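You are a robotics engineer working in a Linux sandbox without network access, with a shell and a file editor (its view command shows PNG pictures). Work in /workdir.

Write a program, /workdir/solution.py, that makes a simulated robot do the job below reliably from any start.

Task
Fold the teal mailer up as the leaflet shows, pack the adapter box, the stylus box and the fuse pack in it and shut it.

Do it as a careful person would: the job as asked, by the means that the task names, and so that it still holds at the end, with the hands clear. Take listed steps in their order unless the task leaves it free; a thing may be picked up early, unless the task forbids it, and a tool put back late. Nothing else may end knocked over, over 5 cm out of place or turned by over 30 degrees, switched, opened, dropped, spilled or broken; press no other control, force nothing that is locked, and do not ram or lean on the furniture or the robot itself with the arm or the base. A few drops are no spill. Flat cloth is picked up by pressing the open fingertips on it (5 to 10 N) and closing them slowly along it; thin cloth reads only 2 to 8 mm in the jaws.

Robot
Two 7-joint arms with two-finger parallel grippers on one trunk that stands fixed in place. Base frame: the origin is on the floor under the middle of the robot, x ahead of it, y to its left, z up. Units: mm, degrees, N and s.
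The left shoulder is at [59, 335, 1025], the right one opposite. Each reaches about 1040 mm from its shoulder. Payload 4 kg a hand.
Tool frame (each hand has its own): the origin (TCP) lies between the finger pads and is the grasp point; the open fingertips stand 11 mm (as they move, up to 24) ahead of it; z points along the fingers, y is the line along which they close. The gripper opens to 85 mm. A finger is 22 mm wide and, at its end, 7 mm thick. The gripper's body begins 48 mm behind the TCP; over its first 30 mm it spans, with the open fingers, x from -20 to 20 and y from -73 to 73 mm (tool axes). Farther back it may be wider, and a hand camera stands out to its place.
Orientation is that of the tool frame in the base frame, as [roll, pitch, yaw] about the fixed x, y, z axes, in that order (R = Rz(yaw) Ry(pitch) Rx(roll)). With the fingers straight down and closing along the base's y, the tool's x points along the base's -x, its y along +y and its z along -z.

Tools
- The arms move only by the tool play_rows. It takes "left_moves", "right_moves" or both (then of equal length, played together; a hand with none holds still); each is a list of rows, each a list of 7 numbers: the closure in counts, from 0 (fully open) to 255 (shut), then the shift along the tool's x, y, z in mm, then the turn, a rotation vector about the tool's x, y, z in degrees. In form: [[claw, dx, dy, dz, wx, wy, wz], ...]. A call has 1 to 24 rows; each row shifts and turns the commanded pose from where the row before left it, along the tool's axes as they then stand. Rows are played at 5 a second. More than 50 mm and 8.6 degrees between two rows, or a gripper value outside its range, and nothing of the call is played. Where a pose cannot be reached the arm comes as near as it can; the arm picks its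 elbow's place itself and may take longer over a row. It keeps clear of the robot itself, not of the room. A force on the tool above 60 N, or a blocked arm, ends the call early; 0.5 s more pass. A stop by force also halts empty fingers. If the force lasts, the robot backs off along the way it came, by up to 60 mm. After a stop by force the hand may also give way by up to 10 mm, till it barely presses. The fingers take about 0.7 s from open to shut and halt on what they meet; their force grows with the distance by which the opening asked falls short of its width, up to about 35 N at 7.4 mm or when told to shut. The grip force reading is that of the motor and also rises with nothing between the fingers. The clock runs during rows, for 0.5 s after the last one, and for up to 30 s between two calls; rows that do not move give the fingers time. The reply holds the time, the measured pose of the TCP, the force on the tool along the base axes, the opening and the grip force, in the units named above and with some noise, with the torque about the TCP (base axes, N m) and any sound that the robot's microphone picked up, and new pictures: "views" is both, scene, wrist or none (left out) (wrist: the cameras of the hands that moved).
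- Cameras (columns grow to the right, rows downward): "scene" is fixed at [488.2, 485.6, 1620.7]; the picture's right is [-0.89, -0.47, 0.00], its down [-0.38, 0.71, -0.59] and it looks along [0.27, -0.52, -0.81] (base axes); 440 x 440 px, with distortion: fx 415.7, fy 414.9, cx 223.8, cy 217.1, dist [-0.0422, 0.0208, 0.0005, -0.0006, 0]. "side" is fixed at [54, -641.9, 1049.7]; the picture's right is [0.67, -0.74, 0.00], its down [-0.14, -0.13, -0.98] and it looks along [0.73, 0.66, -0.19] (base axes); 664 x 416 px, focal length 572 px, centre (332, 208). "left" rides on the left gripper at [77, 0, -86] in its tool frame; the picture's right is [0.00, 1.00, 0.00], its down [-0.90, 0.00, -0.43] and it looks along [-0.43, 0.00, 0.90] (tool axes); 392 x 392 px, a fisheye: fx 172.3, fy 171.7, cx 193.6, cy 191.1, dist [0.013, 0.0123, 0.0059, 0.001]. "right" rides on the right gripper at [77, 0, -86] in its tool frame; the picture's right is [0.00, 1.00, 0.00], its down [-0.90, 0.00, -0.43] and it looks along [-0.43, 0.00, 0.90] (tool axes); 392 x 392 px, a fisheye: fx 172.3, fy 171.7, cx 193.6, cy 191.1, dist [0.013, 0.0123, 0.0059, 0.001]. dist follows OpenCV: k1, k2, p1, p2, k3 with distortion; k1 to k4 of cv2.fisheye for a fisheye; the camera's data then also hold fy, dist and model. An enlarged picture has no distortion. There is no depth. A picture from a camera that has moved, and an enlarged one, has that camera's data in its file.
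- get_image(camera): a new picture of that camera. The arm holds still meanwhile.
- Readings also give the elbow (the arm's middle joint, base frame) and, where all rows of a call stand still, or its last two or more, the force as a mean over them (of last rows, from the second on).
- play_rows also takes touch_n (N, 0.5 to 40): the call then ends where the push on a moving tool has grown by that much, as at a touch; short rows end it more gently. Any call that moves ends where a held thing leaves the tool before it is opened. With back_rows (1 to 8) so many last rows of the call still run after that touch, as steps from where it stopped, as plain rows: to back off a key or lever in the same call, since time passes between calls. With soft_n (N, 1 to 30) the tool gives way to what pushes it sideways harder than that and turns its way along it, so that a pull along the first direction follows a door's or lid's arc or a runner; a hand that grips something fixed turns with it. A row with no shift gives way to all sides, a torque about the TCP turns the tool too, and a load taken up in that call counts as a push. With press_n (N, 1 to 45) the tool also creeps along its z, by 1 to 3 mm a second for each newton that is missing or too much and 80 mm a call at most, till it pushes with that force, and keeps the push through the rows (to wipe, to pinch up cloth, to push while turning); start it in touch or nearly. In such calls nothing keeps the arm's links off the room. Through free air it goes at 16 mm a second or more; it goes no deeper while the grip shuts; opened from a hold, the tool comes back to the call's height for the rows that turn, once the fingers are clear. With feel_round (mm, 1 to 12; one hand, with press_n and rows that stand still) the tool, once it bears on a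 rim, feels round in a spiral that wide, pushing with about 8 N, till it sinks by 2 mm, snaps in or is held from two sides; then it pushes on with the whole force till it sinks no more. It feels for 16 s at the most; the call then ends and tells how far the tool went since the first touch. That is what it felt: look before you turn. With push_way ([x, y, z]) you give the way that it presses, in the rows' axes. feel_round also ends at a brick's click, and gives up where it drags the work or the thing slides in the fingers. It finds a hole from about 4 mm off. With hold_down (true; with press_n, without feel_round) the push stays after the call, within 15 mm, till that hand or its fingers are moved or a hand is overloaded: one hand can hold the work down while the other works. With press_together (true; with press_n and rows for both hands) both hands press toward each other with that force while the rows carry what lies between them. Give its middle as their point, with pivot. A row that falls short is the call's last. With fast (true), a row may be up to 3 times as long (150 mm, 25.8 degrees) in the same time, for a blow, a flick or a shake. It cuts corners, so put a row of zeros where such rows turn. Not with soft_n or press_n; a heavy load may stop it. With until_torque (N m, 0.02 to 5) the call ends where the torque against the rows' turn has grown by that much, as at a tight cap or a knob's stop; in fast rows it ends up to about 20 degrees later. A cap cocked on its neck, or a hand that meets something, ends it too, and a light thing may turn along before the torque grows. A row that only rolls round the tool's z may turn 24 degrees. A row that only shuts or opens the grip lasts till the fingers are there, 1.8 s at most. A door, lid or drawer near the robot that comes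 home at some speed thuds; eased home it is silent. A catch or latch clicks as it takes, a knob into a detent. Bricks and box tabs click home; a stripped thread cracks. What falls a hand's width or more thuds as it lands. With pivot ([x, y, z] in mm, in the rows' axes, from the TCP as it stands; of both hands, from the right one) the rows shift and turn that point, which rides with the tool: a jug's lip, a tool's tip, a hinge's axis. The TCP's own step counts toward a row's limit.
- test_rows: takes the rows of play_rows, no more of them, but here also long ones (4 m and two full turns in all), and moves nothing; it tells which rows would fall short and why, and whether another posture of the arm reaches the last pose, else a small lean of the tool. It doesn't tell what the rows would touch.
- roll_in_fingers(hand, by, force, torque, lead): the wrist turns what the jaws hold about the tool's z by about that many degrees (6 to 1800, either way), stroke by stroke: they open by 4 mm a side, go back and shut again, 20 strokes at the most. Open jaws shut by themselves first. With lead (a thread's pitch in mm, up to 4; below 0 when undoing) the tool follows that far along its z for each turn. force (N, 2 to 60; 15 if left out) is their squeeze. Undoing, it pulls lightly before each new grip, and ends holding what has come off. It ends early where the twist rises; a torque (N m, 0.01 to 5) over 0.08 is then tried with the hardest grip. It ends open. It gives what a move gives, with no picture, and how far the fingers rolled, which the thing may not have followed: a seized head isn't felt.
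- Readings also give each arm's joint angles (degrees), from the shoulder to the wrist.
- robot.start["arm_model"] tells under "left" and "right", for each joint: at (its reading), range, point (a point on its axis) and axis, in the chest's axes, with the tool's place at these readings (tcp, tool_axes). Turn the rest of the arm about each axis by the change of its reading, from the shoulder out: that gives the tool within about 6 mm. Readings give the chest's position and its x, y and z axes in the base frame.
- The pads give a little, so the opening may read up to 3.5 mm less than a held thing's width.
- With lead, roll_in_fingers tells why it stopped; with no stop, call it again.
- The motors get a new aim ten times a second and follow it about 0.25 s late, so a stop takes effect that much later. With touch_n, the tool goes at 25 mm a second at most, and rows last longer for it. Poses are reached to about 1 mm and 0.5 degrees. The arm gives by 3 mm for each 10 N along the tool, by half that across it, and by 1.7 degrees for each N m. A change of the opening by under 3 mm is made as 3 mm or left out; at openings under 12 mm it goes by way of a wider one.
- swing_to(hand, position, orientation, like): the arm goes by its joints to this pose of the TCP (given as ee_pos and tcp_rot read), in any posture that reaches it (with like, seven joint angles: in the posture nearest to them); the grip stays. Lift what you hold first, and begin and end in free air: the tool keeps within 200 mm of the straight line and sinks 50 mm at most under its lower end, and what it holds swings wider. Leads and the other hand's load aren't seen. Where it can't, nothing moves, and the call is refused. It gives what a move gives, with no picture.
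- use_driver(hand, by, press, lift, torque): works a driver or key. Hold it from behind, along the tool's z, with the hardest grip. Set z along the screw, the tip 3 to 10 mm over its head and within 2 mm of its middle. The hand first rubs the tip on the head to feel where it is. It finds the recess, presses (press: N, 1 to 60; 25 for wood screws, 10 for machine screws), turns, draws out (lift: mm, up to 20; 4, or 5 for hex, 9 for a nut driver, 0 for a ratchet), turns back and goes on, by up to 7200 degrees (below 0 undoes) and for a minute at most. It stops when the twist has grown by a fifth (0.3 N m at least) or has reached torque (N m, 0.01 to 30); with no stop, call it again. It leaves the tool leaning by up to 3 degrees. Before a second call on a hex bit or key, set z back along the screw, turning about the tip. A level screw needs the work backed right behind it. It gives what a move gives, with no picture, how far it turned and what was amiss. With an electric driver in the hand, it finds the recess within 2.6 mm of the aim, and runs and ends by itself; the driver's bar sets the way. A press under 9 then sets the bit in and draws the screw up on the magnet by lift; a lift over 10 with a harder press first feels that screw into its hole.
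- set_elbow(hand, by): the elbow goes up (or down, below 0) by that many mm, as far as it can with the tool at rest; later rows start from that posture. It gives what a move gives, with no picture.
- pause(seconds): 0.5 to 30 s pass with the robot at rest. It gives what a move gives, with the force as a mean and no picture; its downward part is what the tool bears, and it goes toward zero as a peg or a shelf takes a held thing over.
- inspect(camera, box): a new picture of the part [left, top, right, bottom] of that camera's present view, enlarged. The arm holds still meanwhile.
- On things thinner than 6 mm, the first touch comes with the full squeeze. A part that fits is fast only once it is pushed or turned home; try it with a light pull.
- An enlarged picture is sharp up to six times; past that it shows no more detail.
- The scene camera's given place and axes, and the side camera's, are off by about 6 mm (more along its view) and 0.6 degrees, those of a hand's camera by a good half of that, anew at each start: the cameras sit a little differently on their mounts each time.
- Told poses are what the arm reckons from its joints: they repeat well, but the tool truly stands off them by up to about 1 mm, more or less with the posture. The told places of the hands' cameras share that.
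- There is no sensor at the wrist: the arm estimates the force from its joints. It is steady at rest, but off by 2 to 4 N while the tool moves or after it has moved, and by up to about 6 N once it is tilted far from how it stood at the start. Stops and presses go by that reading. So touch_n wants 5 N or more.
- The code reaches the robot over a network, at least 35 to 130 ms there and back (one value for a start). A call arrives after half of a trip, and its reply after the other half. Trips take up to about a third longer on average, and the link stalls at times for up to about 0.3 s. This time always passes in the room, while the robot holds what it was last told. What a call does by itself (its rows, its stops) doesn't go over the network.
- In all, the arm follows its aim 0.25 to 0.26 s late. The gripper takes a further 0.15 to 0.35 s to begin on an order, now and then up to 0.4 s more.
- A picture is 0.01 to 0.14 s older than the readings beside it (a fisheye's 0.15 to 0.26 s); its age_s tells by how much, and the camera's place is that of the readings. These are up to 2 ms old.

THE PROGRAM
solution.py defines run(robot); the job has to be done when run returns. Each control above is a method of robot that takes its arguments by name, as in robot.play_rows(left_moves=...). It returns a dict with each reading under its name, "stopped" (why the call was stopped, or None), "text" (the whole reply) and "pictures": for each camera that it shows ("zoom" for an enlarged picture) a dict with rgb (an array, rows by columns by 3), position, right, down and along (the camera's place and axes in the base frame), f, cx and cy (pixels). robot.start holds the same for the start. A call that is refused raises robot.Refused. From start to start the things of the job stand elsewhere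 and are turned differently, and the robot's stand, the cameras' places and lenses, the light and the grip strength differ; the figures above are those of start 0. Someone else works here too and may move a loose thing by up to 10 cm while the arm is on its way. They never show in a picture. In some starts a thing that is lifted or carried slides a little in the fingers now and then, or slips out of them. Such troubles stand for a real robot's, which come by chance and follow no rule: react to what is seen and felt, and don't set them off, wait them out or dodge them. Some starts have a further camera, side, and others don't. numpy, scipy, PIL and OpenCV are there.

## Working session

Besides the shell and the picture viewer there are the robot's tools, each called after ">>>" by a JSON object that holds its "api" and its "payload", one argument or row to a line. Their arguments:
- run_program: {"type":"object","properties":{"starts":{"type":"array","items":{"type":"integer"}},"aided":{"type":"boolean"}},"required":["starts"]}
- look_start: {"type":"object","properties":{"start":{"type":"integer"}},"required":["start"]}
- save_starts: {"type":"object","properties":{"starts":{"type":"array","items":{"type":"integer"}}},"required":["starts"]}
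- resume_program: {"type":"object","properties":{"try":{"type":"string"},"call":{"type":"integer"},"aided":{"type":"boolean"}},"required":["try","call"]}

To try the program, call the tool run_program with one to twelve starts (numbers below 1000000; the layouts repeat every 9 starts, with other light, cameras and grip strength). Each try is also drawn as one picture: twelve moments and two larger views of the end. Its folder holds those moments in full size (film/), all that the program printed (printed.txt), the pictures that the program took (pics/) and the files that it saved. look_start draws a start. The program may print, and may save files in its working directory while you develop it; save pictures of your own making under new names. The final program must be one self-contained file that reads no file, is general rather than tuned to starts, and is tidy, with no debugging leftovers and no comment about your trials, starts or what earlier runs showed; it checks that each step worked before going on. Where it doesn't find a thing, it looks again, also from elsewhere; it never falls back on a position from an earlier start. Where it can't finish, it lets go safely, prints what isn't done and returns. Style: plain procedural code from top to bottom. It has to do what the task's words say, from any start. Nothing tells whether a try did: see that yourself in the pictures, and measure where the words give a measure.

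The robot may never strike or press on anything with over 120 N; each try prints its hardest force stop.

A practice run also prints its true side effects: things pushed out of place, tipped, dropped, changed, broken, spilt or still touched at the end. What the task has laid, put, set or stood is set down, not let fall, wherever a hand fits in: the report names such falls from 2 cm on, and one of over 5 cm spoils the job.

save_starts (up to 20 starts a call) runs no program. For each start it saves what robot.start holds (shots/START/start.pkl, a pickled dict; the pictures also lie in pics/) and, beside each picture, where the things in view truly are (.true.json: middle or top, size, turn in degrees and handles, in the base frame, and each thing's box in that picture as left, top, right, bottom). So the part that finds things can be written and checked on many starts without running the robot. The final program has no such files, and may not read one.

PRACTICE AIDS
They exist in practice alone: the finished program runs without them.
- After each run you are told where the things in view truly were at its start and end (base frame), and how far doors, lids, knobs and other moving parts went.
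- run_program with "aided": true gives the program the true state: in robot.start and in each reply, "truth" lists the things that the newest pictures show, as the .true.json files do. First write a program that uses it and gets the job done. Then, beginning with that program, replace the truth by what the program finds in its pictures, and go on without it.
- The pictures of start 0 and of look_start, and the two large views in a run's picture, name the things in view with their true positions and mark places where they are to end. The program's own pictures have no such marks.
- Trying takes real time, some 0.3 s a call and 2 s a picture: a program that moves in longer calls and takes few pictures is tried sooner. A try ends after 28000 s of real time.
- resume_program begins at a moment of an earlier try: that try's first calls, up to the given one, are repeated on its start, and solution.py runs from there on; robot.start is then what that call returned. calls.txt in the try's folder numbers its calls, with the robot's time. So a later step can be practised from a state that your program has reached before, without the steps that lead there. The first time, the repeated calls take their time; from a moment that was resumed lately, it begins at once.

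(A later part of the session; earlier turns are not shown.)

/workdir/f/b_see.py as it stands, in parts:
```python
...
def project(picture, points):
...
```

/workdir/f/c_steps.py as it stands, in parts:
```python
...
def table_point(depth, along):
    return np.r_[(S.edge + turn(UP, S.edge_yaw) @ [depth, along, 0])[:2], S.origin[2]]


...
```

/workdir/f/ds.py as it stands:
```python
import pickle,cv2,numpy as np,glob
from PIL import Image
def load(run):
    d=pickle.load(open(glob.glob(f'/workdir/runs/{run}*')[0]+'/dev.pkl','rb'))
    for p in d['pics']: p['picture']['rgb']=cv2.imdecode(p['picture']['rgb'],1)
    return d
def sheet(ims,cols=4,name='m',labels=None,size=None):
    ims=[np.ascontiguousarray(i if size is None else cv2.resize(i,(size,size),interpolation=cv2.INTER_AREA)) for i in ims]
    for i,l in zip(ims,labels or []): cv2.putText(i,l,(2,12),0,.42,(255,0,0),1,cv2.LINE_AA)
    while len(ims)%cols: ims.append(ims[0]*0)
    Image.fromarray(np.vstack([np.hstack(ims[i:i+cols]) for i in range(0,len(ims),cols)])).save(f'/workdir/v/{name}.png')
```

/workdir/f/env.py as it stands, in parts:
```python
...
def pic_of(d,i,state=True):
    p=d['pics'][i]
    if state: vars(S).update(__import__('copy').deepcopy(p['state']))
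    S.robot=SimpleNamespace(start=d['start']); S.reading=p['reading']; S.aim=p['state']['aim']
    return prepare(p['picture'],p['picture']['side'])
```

>>> {"api": "run_program", "payload": {
  "starts": [9,10,11,12,14,15,16,17],
  "aided": true
}}

```text
start 9: the program ran to its end; ended at 200 s after 65 calls; force stops 0; side effects: none; picture: runs/064_start9/film.png
truly, at the start (base frame, mm): teal mailer middle [615.0, 56.0, 741.0], turned -99.0 degrees; adapter box middle [742.0, 316.0, 748.0], turned -94.0 degrees; teal mailer inside top [619.0, 55.0, 743.0], turned -99.0 degrees; stylus box middle [842.0, 252.0, 748.0], turned -107.0 degrees; fuse pack middle [822.0, -365.0, 748.0], turned -115.0 degrees; teal mailer left front ear middle [553.0, 180.0, 741.0], turned to -0.0 degrees (shut 90.0, open 0.0); teal mailer right inner wall middle [583.0, -136.0, 741.0], turned to -0.0 degrees (shut 90.0, open 0.0); teal mailer right wall top middle [589.0, -102.0, 741.0], turned to -0.0 degrees (shut 90.0, open 0.0); teal mailer right front ear middle [516.0, -42.0, 741.0], turned to -0.0 degrees (shut 90.0, open 0.0); teal mailer right outer wall middle [595.0, -68.0, 741.0], turned to -0.0 degrees (shut 90.0, open 0.0); teal mailer left wall top middle [641.0, 213.0, 741.0], turned to -0.0 degrees (shut 90.0, open 0.0); teal mailer left inner wall middle [647.0, 247.0, 741.0], turned to -0.0 degrees (shut 90.0, open 0.0); teal mailer left outer wall middle [636.0, 179.0, 741.0], turned to -0.0 degrees (shut 90.0, open 0.0); teal mailer front wall middle [533.0, 69.0, 741.0], turned to -0.0 degrees (shut 90.0, open 0.0); teal mailer right back ear middle [677.0, -69.0, 741.0], turned to 0.0 degrees (shut 90.0, open 0.0); teal mailer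 left back ear middle [714.0, 153.0, 741.0], turned to 0.0 degrees (shut 90.0, open 0.0)
truly, at the end (base frame, mm): teal mailer middle [615.0, 56.0, 741.0], turned -99.0 degrees; adapter box middle [742.0, 316.0, 748.0], turned -94.0 degrees; teal mailer inside top [619.0, 55.0, 743.0], turned -99.0 degrees; stylus box middle [842.0, 252.0, 748.0], turned -107.0 degrees; fuse pack middle [822.0, -365.0, 748.0], turned -115.0 degrees; teal mailer right inner wall middle [583.0, -136.0, 741.0], turned to -0.0 degrees (shut 90.0, open 0.0); teal mailer right wall top middle [589.0, -102.0, 741.0], turned to -0.0 degrees (shut 90.0, open 0.0); teal mailer left inner wall middle [647.0, 247.0, 741.0], turned to -0.0 degrees (shut 90.0, open 0.0); teal mailer left wall top middle [641.0, 213.0, 741.0], turned to -0.0 degrees (shut 90.0, open 0.0); teal mailer right outer wall middle [595.0, -68.0, 741.0], turned to -0.0 degrees (shut 90.0, open 0.0); teal mailer left outer wall middle [636.0, 179.0, 741.0], turned to -0.0 degrees (shut 90.0, open 0.0); teal mailer left front ear middle [553.0, 180.0, 741.0], turned to -0.0 degrees (shut 90.0, open 0.0); teal mailer right back ear middle [677.0, -69.0, 741.0], turned to 0.0 degrees (shut 90.0, open 0.0); teal mailer right front ear middle [516.0, -42.0, 741.0], turned to -0.0 degrees (shut 90.0, open 0.0); teal mailer left back ear middle [714.0, 153.0, 741.0], turned to 0.0 degrees (shut 90.0, open 0.0); teal mailer right lid wing middle [760.0, -75.0, 741.0], turned to 0.0 degrees (shut 90.0, open 0.0)
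truly, parts that move: teal mailer left front ear turns from 90 (shut) to 0 (open) degrees: -0 at the start, -0 to -0 on the way, -0 at the end; teal mailer right inner wall turns from 90 (shut) to 0 (open) degrees: -0 at the start, -0 to -0 on the way, -0 at the end; teal mailer right wall top turns from 90 (shut) to 0 (open) degrees: -0 at the start, -0 to -0 on the way, -0 at the end; teal mailer right front ear turns from 90 (shut) to 0 (open) degrees: -0 at the start, -0 to -0 on the way, -0 at the end; teal mailer right outer wall turns from 90 (shut) to 0 (open) degrees: -0 at the start, -0 to -0 on the way, -0 at the end; teal mailer left wall top turns from 90 (shut) to 0 (open) degrees: -0 at the start, -0 to -0 on the way, -0 at the end; teal mailer left inner wall turns from 90 (shut) to 0 (open) degrees: -0 at the start, -0 to -0 on the way, -0 at the end; teal mailer left outer wall turns from 90 (shut) to 0 (open) degrees: -0 at the start, -0 to -0 on the way, -0 at the end
calls 65 clock 199.8 real 299 last ['survey']

start 10: the program ran to its end; ended at 220 s after 68 calls; force stops 0; side effects: none; picture: runs/064_start10/film.png
truly, at the start (base frame, mm): teal mailer middle [596.0, 66.0, 741.0], turned -79.0 degrees; adapter box middle [706.0, 310.0, 748.0], turned -87.0 degrees; teal mailer inside top [600.0, 67.0, 743.0], turned -79.0 degrees; stylus box middle [863.0, 269.0, 748.0], turned -74.0 degrees; fuse pack middle [708.0, -250.0, 748.0], turned -112.0 degrees; teal mailer left inner wall middle [558.0, 256.0, 741.0], turned to -0.0 degrees (shut 90.0, open 0.0); teal mailer left wall top middle [565.0, 223.0, 741.0], turned to -0.0 degrees (shut 90.0, open 0.0); teal mailer left outer wall middle [572.0, 188.0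, 741.0], turned to -0.0 degrees (shut 90.0, open 0.0); teal mailer left front ear middle [494.0, 160.0, 741.0], turned to -0.0 degrees (shut 90.0, open 0.0); teal mailer left back ear middle [654.0, 192.0, 741.0], turned to 0.0 degrees (shut 90.0, open 0.0); teal mailer left lid wing middle [737.0, 201.0, 741.0], turned to 0.0 degrees (shut 90.0, open 0.0); teal mailer right front ear middle [539.0, -61.0, 741.0], turned to -0.0 degrees (shut 90.0, open 0.0); teal mailer front wall middle [515.0, 49.0, 741.0], turned to 0.0 degrees (shut 90.0, open 0.0); teal mailer back wall middle [678.0, 82.0, 741.0], turned to -0.0 degrees (shut 90.0, open 0.0); teal mailer right wall top middle [628.0, -91.0, 741.0], turned to -0.0 degrees (shut 90.0, open 0.0); teal mailer right inner wall middle [635.0, -124.0, 741.0], turned to -0.0 degrees (shut 90.0, open 0.0)
truly, at the end (base frame, mm): teal mailer middle [596.0, 66.0, 741.0], turned -79.0 degrees; adapter box middle [706.0, 310.0, 748.0], turned -87.0 degrees; teal mailer inside top [600.0, 67.0, 743.0], turned -79.0 degrees; stylus box middle [863.0, 269.0, 748.0], turned -74.0 degrees; fuse pack middle [708.0, -250.0, 748.0], turned -112.0 degrees; teal mailer left inner wall middle [558.0, 256.0, 741.0], turned to -0.0 degrees (shut 90.0, open 0.0); teal mailer left wall top middle [565.0, 223.0, 741.0], turned to -0.0 degrees (shut 90.0, open 0.0); teal mailer right inner wall middle [635.0, -124.0, 741.0], turned to -0.0 degrees (shut 90.0, open 0.0); teal mailer right wall top middle [628.0, -91.0, 741.0], turned to -0.0 degrees (shut 90.0, open 0.0); teal mailer left outer wall middle [572.0, 188.0, 741.0], turned to -0.0 degrees (shut 90.0, open 0.0); teal mailer right outer wall middle [621.0, -57.0, 741.0],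 turned to -0.0 degrees (shut 90.0, open 0.0); teal mailer right front ear middle [539.0, -61.0, 741.0], turned to -0.0 degrees (shut 90.0, open 0.0); teal mailer left back ear middle [654.0, 192.0, 741.0], turned to 0.0 degrees (shut 90.0, open 0.0); teal mailer left front ear middle [494.0, 160.0, 741.0], turned to -0.0 degrees (shut 90.0, open 0.0); teal mailer right back ear middle [699.0, -28.0, 741.0], turned to 0.0 degrees (shut 90.0, open 0.0); teal mailer left lid wing middle [737.0, 201.0, 741.0], turned to 0.0 degrees (shut 90.0, open 0.0)
truly, parts that move: teal mailer left inner wall turns from 90 (shut) to 0 (open) degrees: -0 at the start, -0 to -0 on the way, -0 at the end; teal mailer left wall top turns from 90 (shut) to 0 (open) degrees: -0 at the start, -0 to -0 on the way, -0 at the end; teal mailer left outer wall turns from 90 (shut) to 0 (open) degrees: -0 at the start, -0 to -0 on the way, -0 at the end; teal mailer left front ear turns from 90 (shut) to 0 (open) degrees: -0 at the start, -0 to -0 on the way, -0 at the end; teal mailer left back ear turns from 90 (shut) to 0 (open) degrees: 0 at the start, 0 to 0 on the way, 0 at the end; teal mailer left lid wing turns from 90 (shut) to 0 (open) degrees: 0 at the start, 0 to 0 on the way, 0 at the end; teal mailer right front ear turns from 90 (shut) to 0 (open) degrees: -0 at the start, -0 to -0 on the way, -0 at the end; teal mailer front wall turns from 90 (shut) to 0 (open) degrees: 0 at the start, 0 to 0 on the way, 0 at the end
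calls 68 clock 220.1 real 303 last ['survey']

start 11: the program ran to its end; ended at 225 s after 70 calls; force stops 0; side effects: none; picture: runs/064_start11/film.png
truly, at the start (base frame, mm): teal mailer middle [615.0, -17.0, 741.0], turned -82.0 degrees; adapter box middle [689.0, 248.0, 748.0], turned -95.0 degrees; teal mailer inside top [619.0, -16.0, 743.0], turned -82.0 degrees; stylus box middle [759.0, 260.0, 748.0], turned -81.0 degrees; fuse pack middle [781.0, -316.0, 748.0], turned -134.0 degrees; teal mailer left inner wall middle [589.0, 175.0, 741.0], turned to -0.0 degrees (shut 90.0, open 0.0); teal mailer left wall top middle [593.0, 142.0, 741.0], turned to -0.0 degrees (shut 90.0, open 0.0); teal mailer left front ear middle [519.0, 84.0, 741.0], turned to -0.0 degrees (shut 90.0, open 0.0); teal mailer left outer wall middle [598.0, 107.0, 741.0], turned to -0.0 degrees (shut 90.0, open 0.0); teal mailer right front ear middle [550.0, -139.0, 741.0], turned to -0.0 degrees (shut 90.0, open 0.0); teal mailer front wall middle [533.0, -28.0, 741.0], turned to 0.0 degrees (shut 90.0, open 0.0); teal mailer left back ear middle [681.0, 106.0, 741.0], turned to 0.0 degrees (shut 90.0, open 0.0); teal mailer right outer wall middle [632.0, -141.0, 741.0], turned to -0.0 degrees (shut 90.0, open 0.0); teal mailer right wall top middle [637.0, -175.0, 741.0], turned to -0.0 degrees (shut 90.0, open 0.0); teal mailer right inner wall middle [641.0, -209.0, 741.0], turned to -0.0 degrees (shut 90.0, open 0.0); teal mailer left lid wing middle [764.0, 110.0, 741.0], turned to 0.0 degrees (shut 90.0, open 0.0)
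truly, at the end (base frame, mm): teal mailer middle [615.0, -17.0, 741.0], turned -82.0 degrees; adapter box middle [689.0, 248.0, 748.0], turned -95.0 degrees; teal mailer inside top [619.0, -16.0, 743.0], turned -82.0 degrees; stylus box middle [759.0, 260.0, 748.0], turned -81.0 degrees; fuse pack middle [781.0, -316.0, 748.0], turned -134.0 degrees; teal mailer left inner wall middle [589.0, 175.0, 741.0], turned to -0.0 degrees (shut 90.0, open 0.0); teal mailer right inner wall middle [641.0, -209.0, 741.0], turned to -0.0 degrees (shut 90.0, open 0.0); teal mailer left wall top middle [593.0, 142.0, 741.0], turned to -0.0 degrees (shut 90.0, open 0.0); teal mailer right wall top middle [637.0, -175.0, 741.0], turned to -0.0 degrees (shut 90.0, open 0.0); teal mailer left outer wall middle [598.0, 107.0, 741.0], turned to -0.0 degrees (shut 90.0, open 0.0); teal mailer right outer wall middle [632.0, -141.0, 741.0], turned to -0.0 degrees (shut 90.0, open 0.0); teal mailer right front ear middle [550.0, -139.0, 741.0], turned to -0.0 degrees (shut 90.0, open 0.0); teal mailer left back ear middle [681.0, 106.0, 741.0], turned to 0.0 degrees (shut 90.0, open 0.0); teal mailer left front ear middle [519.0, 84.0, 741.0], turned to -0.0 degrees (shut 90.0, open 0.0); teal mailer right back ear middle [711.0, -117.0, 741.0], turned to 0.0 degrees (shut 90.0, open 0.0); teal mailer left lid wing middle [764.0, 110.0, 741.0], turned to 0.0 degrees (shut 90.0, open 0.0)
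truly, parts that move: teal mailer left inner wall turns from 90 (shut) to 0 (open) degrees: -0 at the start, -0 to -0 on the way, -0 at the end; teal mailer left wall top turns from 90 (shut) to 0 (open) degrees: -0 at the start, -0 to -0 on the way, -0 at the end; teal mailer left front ear turns from 90 (shut) to 0 (open) degrees: -0 at the start, -0 to -0 on the way, -0 at the end; teal mailer left outer wall turns from 90 (shut) to 0 (open) degrees: -0 at the start, -0 to -0 on the way, -0 at the end; teal mailer right front ear turns from 90 (shut) to 0 (open) degrees: -0 at the start, -0 to -0 on the way, -0 at the end; teal mailer front wall turns from 90 (shut) to 0 (open) degrees: 0 at the start, 0 to 0 on the way, 0 at the end; teal mailer left back ear turns from 90 (shut) to 0 (open) degrees: 0 at the start, 0 to 0 on the way, 0 at the end; teal mailer right outer wall turns from 90 (shut) to 0 (open) degrees: -0 at the start, -0 to -0 on the way, -0 at the end
calls 70 clock 225.0 real 310 last ['survey']

start 12: the program ran to its end; ended at 193 s after 62 calls; force stops 0; side effects: none; picture: runs/064_start12/film.png
truly, at the start (base frame, mm): teal mailer middle [598.0, -29.0, 741.0], turned -90.0 degrees; adapter box middle [707.0, 247.0, 748.0], turned -89.0 degrees; teal mailer inside top [602.0, -29.0, 743.0], turned -90.0 degrees; stylus box middle [813.0, 240.0, 748.0], turned -95.0 degrees; fuse pack middle [864.0, -249.0, 748.0], turned -78.0 degrees; teal mailer right front ear middle [517.0, -142.0, 741.0], turned to -0.0 degrees (shut 90.0, open 0.0); teal mailer right inner wall middle [599.0, -222.0, 741.0], turned to -0.0 degrees (shut 90.0, open 0.0); teal mailer right wall top middle [599.0, -188.0, 741.0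], turned to -0.0 degrees (shut 90.0, open 0.0); teal mailer right outer wall middle [599.0, -154.0, 741.0], turned to -0.0 degrees (shut 90.0, open 0.0); teal mailer front wall middle [515.0, -29.0, 741.0], turned to 0.0 degrees (shut 90.0, open 0.0); teal mailer right back ear middle [680.0, -141.0, 741.0], turned to 0.0 degrees (shut 90.0, open 0.0); teal mailer left inner wall middle [597.0, 165.0, 741.0], turned to -0.0 degrees (shut 90.0, open 0.0); teal mailer left wall top middle [597.0, 131.0, 741.0], turned to -0.0 degrees (shut 90.0, open 0.0); teal mailer left front ear middle [516.0, 84.0, 741.0], turned to -0.0 degrees (shut 90.0, open 0.0); teal mailer left outer wall middle [597.0, 96.0, 741.0], turned to -0.0 degrees (shut 90.0, open 0.0); teal mailer back wall middle [681.0, -28.0, 741.0], turned to -0.0 degrees (shut 90.0, open 0.0)
truly, at the end (base frame, mm): teal mailer middle [598.0, -29.0, 741.0], turned -90.0 degrees; adapter box middle [707.0, 247.0, 748.0], turned -89.0 degrees; teal mailer inside top [602.0, -29.0, 743.0], turned -90.0 degrees; stylus box middle [813.0, 240.0, 748.0], turned -95.0 degrees; fuse pack middle [864.0, -249.0, 748.0], turned -78.0 degrees; teal mailer left inner wall middle [597.0, 165.0, 741.0], turned to -0.0 degrees (shut 90.0, open 0.0); teal mailer right inner wall middle [599.0, -222.0, 741.0], turned to -0.0 degrees (shut 90.0, open 0.0); teal mailer left wall top middle [597.0, 131.0, 741.0], turned to -0.0 degrees (shut 90.0, open 0.0); teal mailer right wall top middle [599.0, -188.0, 741.0], turned to -0.0 degrees (shut 90.0, open 0.0); teal mailer left outer wall middle [597.0, 96.0, 741.0], turned to -0.0 degrees (shut 90.0, open 0.0); teal mailer right outer wall middle [599.0, -154.0, 741.0],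 turned to -0.0 degrees (shut 90.0, open 0.0); teal mailer right front ear middle [517.0, -142.0, 741.0], turned to -0.0 degrees (shut 90.0, open 0.0); teal mailer left front ear middle [516.0, 84.0, 741.0], turned to -0.0 degrees (shut 90.0, open 0.0); teal mailer left back ear middle [679.0, 84.0, 741.0], turned to 0.0 degrees (shut 90.0, open 0.0); teal mailer right back ear middle [680.0, -141.0, 741.0], turned to 0.0 degrees (shut 90.0, open 0.0); teal mailer left lid wing middle [762.0, 77.0, 741.0], turned to 0.0 degrees (shut 90.0, open 0.0)
truly, parts that move: teal mailer right front ear turns from 90 (shut) to 0 (open) degrees: -0 at the start, -0 to -0 on the way, -0 at the end; teal mailer right inner wall turns from 90 (shut) to 0 (open) degrees: -0 at the start, -0 to -0 on the way, -0 at the end; teal mailer right wall top turns from 90 (shut) to 0 (open) degrees: -0 at the start, -0 to -0 on the way, -0 at the end; teal mailer right outer wall turns from 90 (shut) to 0 (open) degrees: -0 at the start, -0 to -0 on the way, -0 at the end; teal mailer front wall turns from 90 (shut) to 0 (open) degrees: 0 at the start, 0 to 0 on the way, 0 at the end; teal mailer right back ear turns from 90 (shut) to 0 (open) degrees: 0 at the start, 0 to 0 on the way, 0 at the end; teal mailer left inner wall turns from 90 (shut) to 0 (open) degrees: -0 at the start, -0 to -0 on the way, -0 at the end; teal mailer left wall top turns from 90 (shut) to 0 (open) degrees: -0 at the start, -0 to -0 on the way, -0 at the end
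calls 62 clock 193.1 real 285 last ['survey']

start 14: the program ran to its end; ended at 203 s after 68 calls; force stops 0; side effects: none; picture: runs/064_start14/film.png
truly, at the start (base frame, mm): teal mailer middle [609.0, -61.0, 741.0], turned -79.0 degrees; adapter box middle [716.0, 197.0, 748.0], turned -96.0 degrees; teal mailer inside top [613.0, -60.0, 743.0], turned -79.0 degrees; stylus box middle [803.0, 189.0, 748.0], turned -121.0 degrees; fuse pack middle [849.0, -390.0, 748.0], turned -77.0 degrees; teal mailer left inner wall middle [572.0, 129.0, 741.0], turned to -0.0 degrees (shut 90.0, open 0.0); teal mailer left wall top middle [578.0, 96.0, 741.0], turned to -0.0 degrees (shut 90.0, open 0.0); teal mailer right front ear middle [551.0, -187.0, 741.0], turned to -0.0 degrees (shut 90.0, open 0.0); teal mailer right inner wall middle [647.0, -251.0, 741.0], turned to -0.0 degrees (shut 90.0, open 0.0); teal mailer right wall top middle [640.0, -218.0, 741.0], turned to -0.0 degrees (shut 90.0, open 0.0); teal mailer right outer wall middle [633.0, -184.0, 741.0], turned to -0.0 degrees (shut 90.0, open 0.0); teal mailer left outer wall middle [585.0, 62.0, 741.0], turned to -0.0 degrees (shut 90.0, open 0.0); teal mailer left front ear middle [508.0, 34.0, 741.0], turned to -0.0 degrees (shut 90.0, open 0.0); teal mailer front wall middle [528.0, -77.0, 741.0], turned to 0.0 degrees (shut 90.0, open 0.0); teal mailer left back ear middle [668.0, 65.0, 741.0], turned to 0.0 degrees (shut 90.0, open 0.0); teal mailer right back ear middle [711.0, -156.0, 741.0], turned to 0.0 degrees (shut 90.0, open 0.0)
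truly, at the end (base frame, mm): teal mailer middle [609.0, -61.0, 741.0], turned -79.0 degrees; adapter box middle [716.0, 197.0, 748.0], turned -96.0 degrees; teal mailer inside top [613.0, -60.0, 743.0], turned -79.0 degrees; stylus box middle [803.0, 189.0, 748.0], turned -121.0 degrees; fuse pack middle [849.0, -390.0, 748.0], turned -77.0 degrees; teal mailer left inner wall middle [572.0, 129.0, 741.0], turned to -0.0 degrees (shut 90.0, open 0.0); teal mailer left wall top middle [578.0, 96.0, 741.0], turned to -0.0 degrees (shut 90.0, open 0.0); teal mailer right inner wall middle [647.0, -251.0, 741.0], turned to -0.0 degrees (shut 90.0, open 0.0); teal mailer right wall top middle [640.0, -218.0, 741.0], turned to -0.0 degrees (shut 90.0, open 0.0); teal mailer left outer wall middle [585.0, 62.0, 741.0], turned to -0.0 degrees (shut 90.0, open 0.0); teal mailer right outer wall middle [633.0, -184.0, 741.0], turned to -0.0 degrees (shut 90.0, open 0.0); teal mailer right front ear middle [551.0, -187.0, 741.0], turned to -0.0 degrees (shut 90.0, open 0.0); teal mailer left back ear middle [668.0, 65.0, 741.0], turned to 0.0 degrees (shut 90.0, open 0.0); teal mailer left front ear middle [508.0, 34.0, 741.0], turned to -0.0 degrees (shut 90.0, open 0.0); teal mailer right back ear middle [711.0, -156.0, 741.0], turned to 0.0 degrees (shut 90.0, open 0.0); teal mailer left lid wing middle [750.0, 74.0, 741.0], turned to 0.0 degrees (shut 90.0, open 0.0)
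truly, parts that move: teal mailer left inner wall turns from 90 (shut) to 0 (open) degrees: -0 at the start, -0 to -0 on the way, -0 at the end; teal mailer left wall top turns from 90 (shut) to 0 (open) degrees: -0 at the start, -0 to -0 on the way, -0 at the end; teal mailer right front ear turns from 90 (shut) to 0 (open) degrees: -0 at the start, -0 to -0 on the way, -0 at the end; teal mailer right inner wall turns from 90 (shut) to 0 (open) degrees: -0 at the start, -0 to -0 on the way, -0 at the end; teal mailer right wall top turns from 90 (shut) to 0 (open) degrees: -0 at the start, -0 to -0 on the way, -0 at the end; teal mailer right outer wall turns from 90 (shut) to 0 (open) degrees: -0 at the start, -0 to -0 on the way, -0 at the end; teal mailer left outer wall turns from 90 (shut) to 0 (open) degrees: -0 at the start, -0 to -0 on the way, -0 at the end; teal mailer left front ear turns from 90 (shut) to 0 (open) degrees: -0 at the start, -0 to -0 on the way, -0 at the end
calls 68 clock 203.2 real 304 last ['survey']

start 15: the program ran to its end; ended at 222 s after 69 calls; force stops 0; side effects: none; picture: runs/064_start15/film.png
truly, at the start (base frame, mm): teal mailer middle [624.0, -121.0, 741.0], turned -68.0 degrees; adapter box middle [566.0, 211.0, 748.0], turned -101.0 degrees; teal mailer inside top [627.0, -119.0, 743.0], turned -68.0 degrees; stylus box middle [668.0, 165.0, 748.0], turned -78.0 degrees; fuse pack middle [823.0, -344.0, 748.0], turned -138.0 degrees; teal mailer left inner wall middle [550.0, 58.0, 741.0], turned to -0.0 degrees (shut 90.0, open 0.0); teal mailer left wall top middle [563.0, 27.0, 741.0], turned to -0.0 degrees (shut 90.0, open 0.0); teal mailer right front ear middle [591.0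, -256.0, 741.0], turned to -0.0 degrees (shut 90.0, open 0.0); teal mailer front wall middle [547.0, -152.0, 741.0], turned to 0.0 degrees (shut 90.0, open 0.0); teal mailer left outer wall middle [576.0, -5.0, 741.0], turned to -0.0 degrees (shut 90.0, open 0.0); teal mailer left back ear middle [656.0, 14.0, 741.0], turned to 0.0 degrees (shut 90.0, open 0.0); teal mailer left front ear middle [505.0, -48.0, 741.0], turned to -0.0 degrees (shut 90.0, open 0.0); teal mailer right outer wall middle [672.0, -236.0, 741.0], turned to -0.0 degrees (shut 90.0, open 0.0); teal mailer right wall top middle [685.0, -269.0, 741.0], turned to -0.0 degrees (shut 90.0, open 0.0); teal mailer right inner wall middle [698.0, -300.0, 741.0], turned to -0.0 degrees (shut 90.0, open 0.0); teal mailer left lid wing middle [735.0, 39.0, 741.0], turned to 0.0 degrees (shut 90.0, open 0.0)
truly, at the end (base frame, mm): teal mailer middle [624.0, -121.0, 741.0], turned -68.0 degrees; adapter box middle [566.0, 211.0, 748.0], turned -101.0 degrees; teal mailer inside top [627.0, -119.0, 743.0], turned -68.0 degrees; stylus box middle [668.0, 165.0, 748.0], turned -78.0 degrees; fuse pack middle [823.0, -344.0, 748.0], turned -138.0 degrees; teal mailer right front ear middle [591.0, -256.0, 741.0], turned to -0.0 degrees (shut 90.0, open 0.0); teal mailer left inner wall middle [550.0, 58.0, 741.0], turned to -0.0 degrees (shut 90.0, open 0.0); teal mailer left wall top middle [563.0, 27.0, 741.0], turned to -0.0 degrees (shut 90.0, open 0.0); teal mailer left back ear middle [656.0, 14.0, 741.0], turned to 0.0 degrees (shut 90.0, open 0.0); teal mailer right wall top middle [685.0, -269.0, 741.0], turned to -0.0 degrees (shut 90.0, open 0.0); teal mailer left outer wall middle [576.0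, -5.0, 741.0], turned to -0.0 degrees (shut 90.0, open 0.0); teal mailer right inner wall middle [698.0, -300.0, 741.0], turned to -0.0 degrees (shut 90.0, open 0.0); teal mailer right outer wall middle [672.0, -236.0, 741.0], turned to -0.0 degrees (shut 90.0, open 0.0); teal mailer left lid wing middle [735.0, 39.0, 741.0], turned to 0.0 degrees (shut 90.0, open 0.0); teal mailer left front ear middle [505.0, -48.0, 741.0], turned to -0.0 degrees (shut 90.0, open 0.0); teal mailer front wall middle [547.0, -152.0, 741.0], turned to 0.0 degrees (shut 90.0, open 0.0)
truly, parts that move: teal mailer left inner wall turns from 90 (shut) to 0 (open) degrees: -0 at the start, -0 to -0 on the way, -0 at the end; teal mailer left wall top turns from 90 (shut) to 0 (open) degrees: -0 at the start, -0 to -0 on the way, -0 at the end; teal mailer right front ear turns from 90 (shut) to 0 (open) degrees: -0 at the start, -0 to -0 on the way, -0 at the end; teal mailer front wall turns from 90 (shut) to 0 (open) degrees: 0 at the start, 0 to 0 on the way, 0 at the end; teal mailer left outer wall turns from 90 (shut) to 0 (open) degrees: -0 at the start, -0 to -0 on the way, -0 at the end; teal mailer left back ear turns from 90 (shut) to 0 (open) degrees: 0 at the start, 0 to 0 on the way, 0 at the end; teal mailer left front ear turns from 90 (shut) to 0 (open) degrees: -0 at the start, -0 to -0 on the way, -0 at the end; teal mailer right outer wall turns from 90 (shut) to 0 (open) degrees: -0 at the start, -0 to -0 on the way, -0 at the end
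calls 69 clock 221.5 real 328 last ['survey']

start 16: the program ran to its end; ended at 252 s after 75 calls; force stops 0; side effects: none; picture: runs/064_start16/film.png
truly, at the start (base frame, mm): teal mailer middle [630.0, -44.0, 741.0], turned -88.0 degrees; adapter box middle [669.0, 254.0, 748.0], turned -105.0 degrees; teal mailer inside top [634.0, -43.0, 743.0], turned -88.0 degrees; stylus box middle [751.0, 260.0, 748.0], turned -95.0 degrees; fuse pack middle [748.0, -342.0, 748.0], turned -63.0 degrees; teal mailer left inner wall middle [623.0, 150.0, 741.0], turned to -0.0 degrees (shut 90.0, open 0.0); teal mailer left wall top middle [624.0, 116.0, 741.0], turned to -0.0 degrees (shut 90.0, open 0.0); teal mailer left outer wall middle [625.0, 81.0, 741.0], turned to -0.0 degrees (shut 90.0, open 0.0); teal mailer left front ear middle [544.0, 66.0, 741.0], turned to -0.0 degrees (shut 90.0, open 0.0); teal mailer right front ear middle [552.0, -159.0, 741.0], turned to -0.0 degrees (shut 90.0, open 0.0); teal mailer front wall middle [547.0, -47.0, 741.0], turned to 0.0 degrees (shut 90.0, open 0.0); teal mailer left back ear middle [707.0, 72.0, 741.0], turned to 0.0 degrees (shut 90.0, open 0.0); teal mailer right outer wall middle [634.0, -169.0, 741.0], turned to -0.0 degrees (shut 90.0, open 0.0); teal mailer right wall top middle [636.0, -203.0, 741.0], turned to -0.0 degrees (shut 90.0, open 0.0); teal mailer right inner wall middle [637.0, -237.0, 741.0], turned to -0.0 degrees (shut 90.0, open 0.0); teal mailer left lid wing middle [790.0, 67.0, 741.0], turned to 0.0 degrees (shut 90.0, open 0.0)
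truly, at the end (base frame, mm): teal mailer middle [630.0, -44.0, 741.0], turned -88.0 degrees; adapter box middle [669.0, 254.0, 748.0], turned -105.0 degrees; teal mailer inside top [634.0, -43.0, 743.0], turned -88.0 degrees; stylus box middle [751.0, 260.0, 748.0], turned -95.0 degrees; fuse pack middle [748.0, -342.0, 748.0], turned -63.0 degrees; teal mailer left inner wall middle [623.0, 150.0, 741.0], turned to -0.0 degrees (shut 90.0, open 0.0); teal mailer right inner wall middle [637.0, -237.0, 741.0], turned to -0.0 degrees (shut 90.0, open 0.0); teal mailer left wall top middle [624.0, 116.0, 741.0], turned to -0.0 degrees (shut 90.0, open 0.0); teal mailer right wall top middle [636.0, -203.0, 741.0], turned to -0.0 degrees (shut 90.0, open 0.0); teal mailer left outer wall middle [625.0, 81.0, 741.0], turned to -0.0 degrees (shut 90.0, open 0.0); teal mailer right outer wall middle [634.0, -169.0, 741.0], turned to -0.0 degrees (shut 90.0, open 0.0); teal mailer right front ear middle [552.0, -159.0, 741.0], turned to -0.0 degrees (shut 90.0, open 0.0); teal mailer left front ear middle [544.0, 66.0, 741.0], turned to -0.0 degrees (shut 90.0, open 0.0); teal mailer left back ear middle [707.0, 72.0, 741.0], turned to 0.0 degrees (shut 90.0, open 0.0); teal mailer right back ear middle [715.0, -153.0, 741.0], turned to 0.0 degrees (shut 90.0, open 0.0); teal mailer left lid wing middle [790.0, 67.0, 741.0], turned to 0.0 degrees (shut 90.0, open 0.0)
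truly, parts that move: teal mailer left inner wall turns from 90 (shut) to 0 (open) degrees: -0 at the start, -0 to -0 on the way, -0 at the end; teal mailer left wall top turns from 90 (shut) to 0 (open) degrees: -0 at the start, -0 to -0 on the way, -0 at the end; teal mailer left outer wall turns from 90 (shut) to 0 (open) degrees: -0 at the start, -0 to -0 on the way, -0 at the end; teal mailer left front ear turns from 90 (shut) to 0 (open) degrees: -0 at the start, -0 to -0 on the way, -0 at the end; teal mailer right front ear turns from 90 (shut) to 0 (open) degrees: -0 at the start, -0 to -0 on the way, -0 at the end; teal mailer front wall turns from 90 (shut) to 0 (open) degrees: 0 at the start, 0 to 0 on the way, 0 at the end; teal mailer left back ear turns from 90 (shut) to 0 (open) degrees: 0 at the start, 0 to 0 on the way, 0 at the end; teal mailer right outer wall turns from 90 (shut) to 0 (open) degrees: -0 at the start, -0 to -0 on the way, -0 at the end
calls 75 clock 252.4 real 345 last ['survey']

start 17: the program ran to its end; ended at 247 s after 74 calls; force stops 0; side effects: none; picture: runs/064_start17/film.png
truly, at the start (base frame, mm): teal mailer middle [611.0, -17.0, 741.0], turned -99.0 degrees; adapter box middle [748.0, 164.0, 748.0], turned -97.0 degrees; teal mailer inside top [615.0, -17.0, 743.0], turned -99.0 degrees; stylus box middle [700.0, 262.0, 748.0], turned -64.0 degrees; fuse pack middle [761.0, -296.0, 748.0], turned -92.0 degrees; teal mailer left front ear middle [549.0, 107.0, 741.0], turned to -0.0 degrees (shut 90.0, open 0.0); teal mailer left inner wall middle [642.0, 175.0, 741.0], turned to -0.0 degrees (shut 90.0, open 0.0); teal mailer right inner wall middle [581.0, -208.0, 741.0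], turned to -0.0 degrees (shut 90.0, open 0.0); teal mailer right wall top middle [586.0, -174.0, 741.0], turned to -0.0 degrees (shut 90.0, open 0.0); teal mailer left wall top middle [637.0, 141.0, 741.0], turned to -0.0 degrees (shut 90.0, open 0.0); teal mailer right front ear middle [513.0, -115.0, 741.0], turned to -0.0 degrees (shut 90.0, open 0.0); teal mailer right outer wall middle [592.0, -140.0, 741.0], turned to -0.0 degrees (shut 90.0, open 0.0); teal mailer left outer wall middle [631.0, 107.0, 741.0], turned to -0.0 degrees (shut 90.0, open 0.0); teal mailer right back ear middle [674.0, -141.0, 741.0], turned to 0.0 degrees (shut 90.0, open 0.0); teal mailer front wall middle [530.0, -4.0, 741.0], turned to 0.0 degrees (shut 90.0, open 0.0); teal mailer left back ear middle [710.0, 82.0, 741.0], turned to 0.0 degrees (shut 90.0, open 0.0)
truly, at the end (base frame, mm): teal mailer middle [611.0, -17.0, 741.0], turned -99.0 degrees; adapter box middle [748.0, 164.0, 748.0], turned -97.0 degrees; teal mailer inside top [615.0, -17.0, 743.0], turned -99.0 degrees; stylus box middle [700.0, 262.0, 748.0], turned -64.0 degrees; fuse pack middle [761.0, -296.0, 748.0], turned -92.0 degrees; teal mailer right inner wall middle [581.0, -208.0, 741.0], turned to -0.0 degrees (shut 90.0, open 0.0); teal mailer right wall top middle [586.0, -174.0, 741.0], turned to -0.0 degrees (shut 90.0, open 0.0); teal mailer left inner wall middle [642.0, 175.0, 741.0], turned to -0.0 degrees (shut 90.0, open 0.0); teal mailer left wall top middle [637.0, 141.0, 741.0], turned to -0.0 degrees (shut 90.0, open 0.0); teal mailer right outer wall middle [592.0, -140.0, 741.0], turned to -0.0 degrees (shut 90.0, open 0.0); teal mailer left outer wall middle [631.0, 107.0, 741.0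], turned to -0.0 degrees (shut 90.0, open 0.0); teal mailer left front ear middle [549.0, 107.0, 741.0], turned to -0.0 degrees (shut 90.0, open 0.0); teal mailer right back ear middle [674.0, -141.0, 741.0], turned to 0.0 degrees (shut 90.0, open 0.0); teal mailer right front ear middle [513.0, -115.0, 741.0], turned to -0.0 degrees (shut 90.0, open 0.0); teal mailer left back ear middle [710.0, 82.0, 741.0], turned to 0.0 degrees (shut 90.0, open 0.0); teal mailer right lid wing middle [757.0, -146.0, 741.0], turned to 0.0 degrees (shut 90.0, open 0.0)
truly, parts that move: teal mailer left front ear turns from 90 (shut) to 0 (open) degrees: -0 at the start, -0 to -0 on the way, -0 at the end; teal mailer left inner wall turns from 90 (shut) to 0 (open) degrees: -0 at the start, -0 to -0 on the way, -0 at the end; teal mailer right inner wall turns from 90 (shut) to 0 (open) degrees: -0 at the start, -0 to -0 on the way, -0 at the end; teal mailer right wall top turns from 90 (shut) to 0 (open) degrees: -0 at the start, -0 to -0 on the way, -0 at the end; teal mailer left wall top turns from 90 (shut) to 0 (open) degrees: -0 at the start, -0 to -0 on the way, -0 at the end; teal mailer right front ear turns from 90 (shut) to 0 (open) degrees: -0 at the start, -0 to -0 on the way, -0 at the end; teal mailer right outer wall turns from 90 (shut) to 0 (open) degrees: -0 at the start, -0 to -0 on the way, -0 at the end; teal mailer left outer wall turns from 90 (shut) to 0 (open) degrees: -0 at the start, -0 to -0 on the way, -0 at the end
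calls 74 clock 246.7 real 332 last ['survey']
```

```bash
cd /workdir/runs; for k in 9 10 11 12 14 15 16 17; do echo "== $k"; grep -E "^   (calib|edge)" 064_start$k/log.txt | cut -c1-75 | awk '{printf "%s ;", $0} END {print ""}' | sed 's/  */ /g'; grep -E "^   item" 064_start$k/log.txt | sed -E 's/ (box|pack) pic//; s/   item //; s/ at [-0-9,]+ -?[0-9]+ score//; s/ tilt.*//; s/ col//; s/ err//; s/\[ */[/; s/ +/ /g; s/ -?[0-9.]+ ?\] /] /' | awk '{printf "%s | ", substr($0,1,2) substr($0,index($0," "))} END {print ""}'; done
```

```text
== 9
 calibrate 0.96 at [614.5 55.2 741.9] -9.1 err [-0.5 -0.8] -0.1 tilt 0 | ; calibrate 0.93 at [615.6 55.3 739.7] -9.1 err [ 0.6 -0.7] -0.1 tilt 0 | ; edge True [530.6113889 54.5973161 739.69879084] 0.5 ;
ad 14 1.46 1.00 [-0.7 0.5] 0.9 | st 15 1.86 0.96 [-1.1 1.3] 0.8 | fu 16 0.69 0.00 [2.6 34.1] 86.1 | fu 17 2.12 1.00 [4.2 0.5] 0.6 | ad 20 1.45 1.00 [-0.6 0.4] 0.9 | st 21 1.86 0.96 [-1. 0.8] 0.8 | fu 22 0.68 0.00 [-16.4 25.] -0.1 | ad 25 1.97 1.00 [-1.6 2.8] 0.7 | st 26 1.86 0.95 [-2.4 3.] 0.8 | fu 27 1.86 1.00 [5. 1.2] 0.6 | ad 30 1.91 1.00 [-1.4 -1.] 0.7 | st 31 1.46 0.36 [-1.4 0.4] 2.1 | fu 32 1.68 1.00 [2.4 0.4] 0.6 | ad 35 1.83 0.97 [-1. 2.] 0.7 | st 36 1.78 0.67 [-1.6 2.4] 0.8 | fu 37 1.71 0.97 [4.2 0.] 0.6 | ad 38 1.92 1.00 [-0.8 -0.4] 0.7 | 
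== 10
 calibrate 0.94 at [595.9 65.1 741.2] 11.4 err [-0.1 -0.9] 0.4 tilt 0 | ; calibrate 0.93 at [596.2 65.3 737.6] 11.4 err [ 0.2 -0.7] 0.4 tilt 0 | ; edge True [479.19092236 65.26811869 737.63529737] 0.0 ;
ad 14 1.72 1.00 [0.4 -1.3] 0.6 | st 15 1.87 0.99 [-0.2 -0.1] 0.4 | fu 16 1.71 0.36 [0.2 -0.5] -0.4 | ad 19 1.72 1.00 [0.2 -1.4] 0.4 | st 20 1.89 0.98 [-0.2 -0.4] 0.4 | fu 21 1.75 0.37 [0.2 -0.4] -0.4 | ad 24 1.90 1.00 [1. -0.4] 0.3 | st 25 1.95 0.98 [0.2 0.8] 0.2 | fu 26 1.80 0.57 [1. -2.2] -0.4 | ad 29 1.84 1.00 [0.2 -0.4] 0.3 | st 30 0.98 0.78 [-12.6 15.4] -89.6 | fu 31 1.68 0.91 [-0.6 -1.4] -0.4 | ad 34 1.77 0.92 [1.6 0.4] 0.1 | st 35 1.78 0.90 [1.4 1.2] 0.4 | fu 36 1.70 0.76 [1. -2.2] -0.4 | ad 37 1.74 1.00 [0.2 2.] 0.3 | fu 38 1.90 1.00 [1.6 0.2] -0.4 | 
== 11
 calibrate 0.96 at [614.3 -16.8 741.8] 7.9 err [-0.7 0.2] -0.1 tilt 0 | ; calibrate 0.95 at [614.8 -16.6 743.7] 7.8 err [-0.2 0.4] -0.2 tilt 0 | ; edge True [479.75576215 -16.6028544 743.65211291] 0.0 ;
ad 14 1.91 1.00 [-0.2 -0.2] 0.1 | st 15 0.81 0.11 [-13.4 -5.8] 31.6 | st 16 2.03 0.43 [-1. -0.2] 0.3 | fu 17 0.78 0.09 [-3.2 -20.4] 87.9 | fu 18 1.95 1.00 [0.2 0.4] 0.2 | ad 21 1.92 1.00 [-0.6 -0.4] 0.6 | st 22 0.84 0.05 [-12.2 -2.6] -3.0 | fu 23 0.78 0.00 [10.6 -29.2] 71.1 | ad 26 1.87 1.00 [-1.6 -1.8] 0.1 | st 27 1.88 0.98 [-1.6 -2.2] 0.8 | fu 28 1.81 0.96 [-1. 2.] 0.4 | ad 31 1.88 1.00 [-1. -1.4] 0.1 | st 32 1.87 0.99 [-1. -2.2] 0.8 | fu 33 1.71 0.99 [-0.6 2.6] 0.4 | ad 36 1.96 1.00 [-2. -1.4] 0.6 | st 37 1.53 0.10 [-2.4 -1.] 0.4 | fu 38 1.46 0.45 [-1.6 2.] -0.0 | ad 39 1.76 1.00 [-0.6 1.] 0.6 | st 40 1.59 0.04 [2.6 -2.] 0.3 | 
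== 12
 calibrate 0.96 at [599.4 -29. 740. ] 0.5 err [1.4 0. ] 0.5 tilt 0 | ; calibrate 0.91 at [599.2 -29.1 737.7] 0.6 err [ 1.2 -0.1] 0.6 tilt 0 | ; edge True [481.23652945 -30.15056983 737.66280132] 0.5 ;
ad 14 1.66 1.00 [-0.3 -0.7] 0.6 | st 15 1.30 0.79 [0.3 -2.7] -1.0 | fu 16 1.90 1.00 [1.9 1.4] 0.7 | ad 19 1.63 1.00 [-0.6 -0.6] 0.6 | st 20 1.30 0.78 [0.2 -3.] -0.6 | fu 21 1.90 1.00 [2. 1.6] 0.7 | ad 24 1.92 1.00 [-0.2 1.6] 0.6 | st 25 1.87 0.98 [0.6 2.6] -0.3 | fu 26 1.94 1.00 [2.8 2.] 0.4 | ad 29 1.83 1.00 [-0.6 0.] 0.6 | st 30 1.78 0.98 [0.2 0.4] 0.1 | fu 31 1.43 0.74 [2.4 -4.] 1.4 | ad 34 1.75 1.00 [1. 0.8] 0.6 | st 35 1.70 0.63 [1.6 2.] 0.1 | fu 36 1.80 0.99 [2.8 1.2] 0.7 | ad 37 1.82 1.00 [0.8 -1.] 0.6 | 
== 14
 calibrate 0.95 at [608.4 -59.9 740.1] 11.0 err [-0.6 1.1] -0.0 tilt 0 | ; calibrate 0.93 at [608.6 -60. 743. ] 11.0 err [-0.4 1. ] -0.0 tilt 0 | ; edge True [479.61763378 -60.02326371 743.04234735] 0.0 ;
ad 14 0.40 0.00 [-18.4 -838.8] -20.0 | ad 15 1.20 0.02 [7.8 -826.] 78.0 | ad 16 1.85 1.00 [0.6 -0.6] -1.1 | st 17 1.16 0.07 [0. -0.8] 0.8 | st 18 2.17 0.95 [0. -0.4] -0.1 | fu 19 0.86 0.00 [-35.2 33.] 34.3 | fu 20 2.03 1.00 [-1.8 1.2] -0.6 | ad 23 1.85 1.00 [0.2 -1.] -0.7 | st 24 1.17 0.07 [-0.2 -1.] 1.0 | fu 25 0.79 0.00 [-19.4 20.] 46.1 | ad 28 1.87 1.00 [-0.2 -1.] -0.4 | st 29 1.96 0.89 [-0.2 -1.] -0.1 | fu 30 2.02 1.00 [-2. 1.6] -0.6 | ad 33 1.80 1.00 [-0.2 -1.8] -0.4 | st 34 1.87 0.94 [0.2 -1.8] -0.1 | fu 35 1.88 1.00 [-2. 2.6] -0.6 | ad 38 1.76 0.82 [-1. -0.6] -0.4 | st 39 1.36 0.03 [-0.2 -0.] -0.6 | fu 40 1.77 0.99 [-2.4 2.] -0.3 | ad 41 1.56 1.00 [-0.4 1.4] -0.4 | 
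== 15
 calibrate 0.95 at [ 623.6 -120.9 743.1] 22.8 err [-0.4 0.1] 0.8 tilt 0 ; calibrate 0.93 at [ 624.4 -120.9 739.5] 22.8 err [0.4 0.1] 0.8 tilt 0 | ; edge True [ 481.43666415 -122.17263662 739.46760496] 0.5 ;
ad 14 1.89 1.00 [-0.2 -0.6] 0.1 | st 15 1.77 0.74 [-0.9 0.1] 0.0 | fu 16 1.46 0.74 [6.6 6.8] 0.0 | ad 19 1.89 1.00 [-0.2 -0.6] 0.1 | st 20 1.78 0.72 [-1. -0.2] 0.0 | fu 21 1.48 0.73 [7. 6.8] -0.4 | ad 24 1.87 1.00 [-1.6 1.6] 0.1 | st 25 1.74 0.78 [-2.4 2.4] 0.0 | fu 26 1.87 0.96 [1. 2.4] 0.0 | ad 29 1.92 1.00 [-0.6 -3.] 0.1 | st 30 1.72 0.87 [-1. -2.6] 0.4 | fu 31 1.80 0.97 [0.2 0.4] 0.0 | ad 34 1.89 1.00 [-1.4 1.2] 0.1 | st 35 1.78 0.33 [-2. 1.6] 0.0 | fu 36 1.60 0.40 [1.2 1.2] 0.0 | ad 37 1.78 1.00 [-2. -1.2] -0.3 | st 38 1.39 0.02 [-4.4 0.6] 0.0 | 
== 16
 calibrate 0.96 at [629.7 -42.8 737.9] 2.1 err [-0.3 1.2] 0.1 tilt 0 | ; calibrate 0.92 at [629.7 -43. 740.5] 2.2 err [-0.3 1. ] 0.2 tilt 0 | ; edge True [479.74570256 -43.02257755 740.52535036] 0.0 ;
ad 14 0.35 0.00 [2.630e+01 -8.882e+02 5.000e-01] -9.0 | ad 15 1.26 0.01 [4.950e+01 -8.788e+02 5.000e-01] -88.8 | ad 16 1.94 1.00 [-0.7 -0.] -0.1 | st 17 1.76 0.93 [0.3 -0.] 0.1 | fu 18 1.55 0.35 [-0.3 1.4] 0.1 | ad 21 1.95 1.00 [-0.6 0.] -0.1 | st 22 1.73 0.91 [0.2 0.4] 0.1 | fu 23 1.58 0.35 [-0.2 1.2] -0.4 | ad 26 1.89 1.00 [-1.6 1.6] -0.1 | st 27 1.83 1.00 [-0.6 1.2] 0.1 | fu 28 1.66 0.53 [-0.2 2.4] -0.1 | ad 31 1.82 1.00 [-1. -1.4] -0.1 | st 32 1.77 1.00 [-0.6 -1.8] 0.1 | fu 33 1.68 0.87 [-0.2 0.8] 0.1 | ad 36 1.91 1.00 [-2. 1.2] -0.1 | st 37 1.64 0.48 [-1.4 1.6] 0.1 | fu 38 1.65 0.60 [-0.6 2.] -0.4 | ad 39 1.78 1.00 [-0.4 0.6] -0.1 | st 40 1.58 0.03 [-1.6 0.6] 0.1 | fu 41 1.86 0.99 [4. 2.2] -0.1 | 
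== 17
 calibrate 0.95 at [611.9 -16.3 733.4] -9.3 err [0.9 0.7] -0.3 tilt 0 | ; calibrate 0.90 at [611.3 -16.4 738.1] -9.3 err [0.3 0.6] -0.3 tilt 0 | ; edge True [480.30621279 -16.37885465 738.0797183 ] 0.0 ;
ad 14 1.77 1.00 [0.9 -0.8] -0.1 | st 15 1.90 1.00 [0.9 0.] -0.2 | fu 16 0.64 0.09 [1.5 -1.6] -69.6 | fu 17 2.07 1.00 [-1.1 0.] -0.7 | ad 20 1.79 1.00 [1. -0.6] 0.3 | st 21 1.89 1.00 [1.4 -0.4] -0.2 | fu 22 0.82 0.06 [-11. 0.4] 0.9 | ad 25 1.86 0.84 [1. -1.8] 0.3 | st 26 1.84 1.00 [1.6 -1.] -0.2 | fu 27 1.94 0.99 [-2.4 -2.2] -0.7 | ad 30 1.87 1.00 [1. 0.8] 0.3 | st 31 1.84 1.00 [1.4 1.2] -0.2 | fu 32 1.90 1.00 [-0.6 0.8] -0.7 | ad 35 1.77 0.76 [2. -0.6] 0.3 | st 36 1.83 0.66 [1.8 0.] -0.2 | fu 37 1.65 0.32 [-1.6 -2.2] -0.7 | ad 38 1.85 0.99 [2.2 -0.4] 0.3 | st 39 1.70 0.15 [5. -2.] -0.2 | fu 40 1.99 1.00 [-3.2 0.6] -0.2 | 
```

```bash
cd /workdir; cat > /tmp/t9.py <<'EOF'
exec(open('/workdir/f/env.py').read())
ims=[]
for run in ('064_start9','064_start12'):
    d=load(run)
    for i in (10,11,24 if 0 else 22):
        pic=pic_of(d,i)
    vars(S).update(d['pics'][14]['state']); st=dict(vars(S))
    for i in (10,11,23):
        pic=pic_of(d,i,False); im=cv2.resize(pic['rgb'],None,fx=1.3,fy=1.3,interpolation=cv2.INTER_CUBIC)
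        for q in project(pic,np.array([table_point(0,a) for a in range(-500,501,50)])): cv2.circle(im,tuple(np.round(((q+.5)*1.3-.5)*16).astype(int)),20,(255,0,0),-1,cv2.LINE_AA,4)
        ims.append(im)
sheet(ims,3)
EOF
python3 /tmp/t9.py
```

```text
(no output)
```

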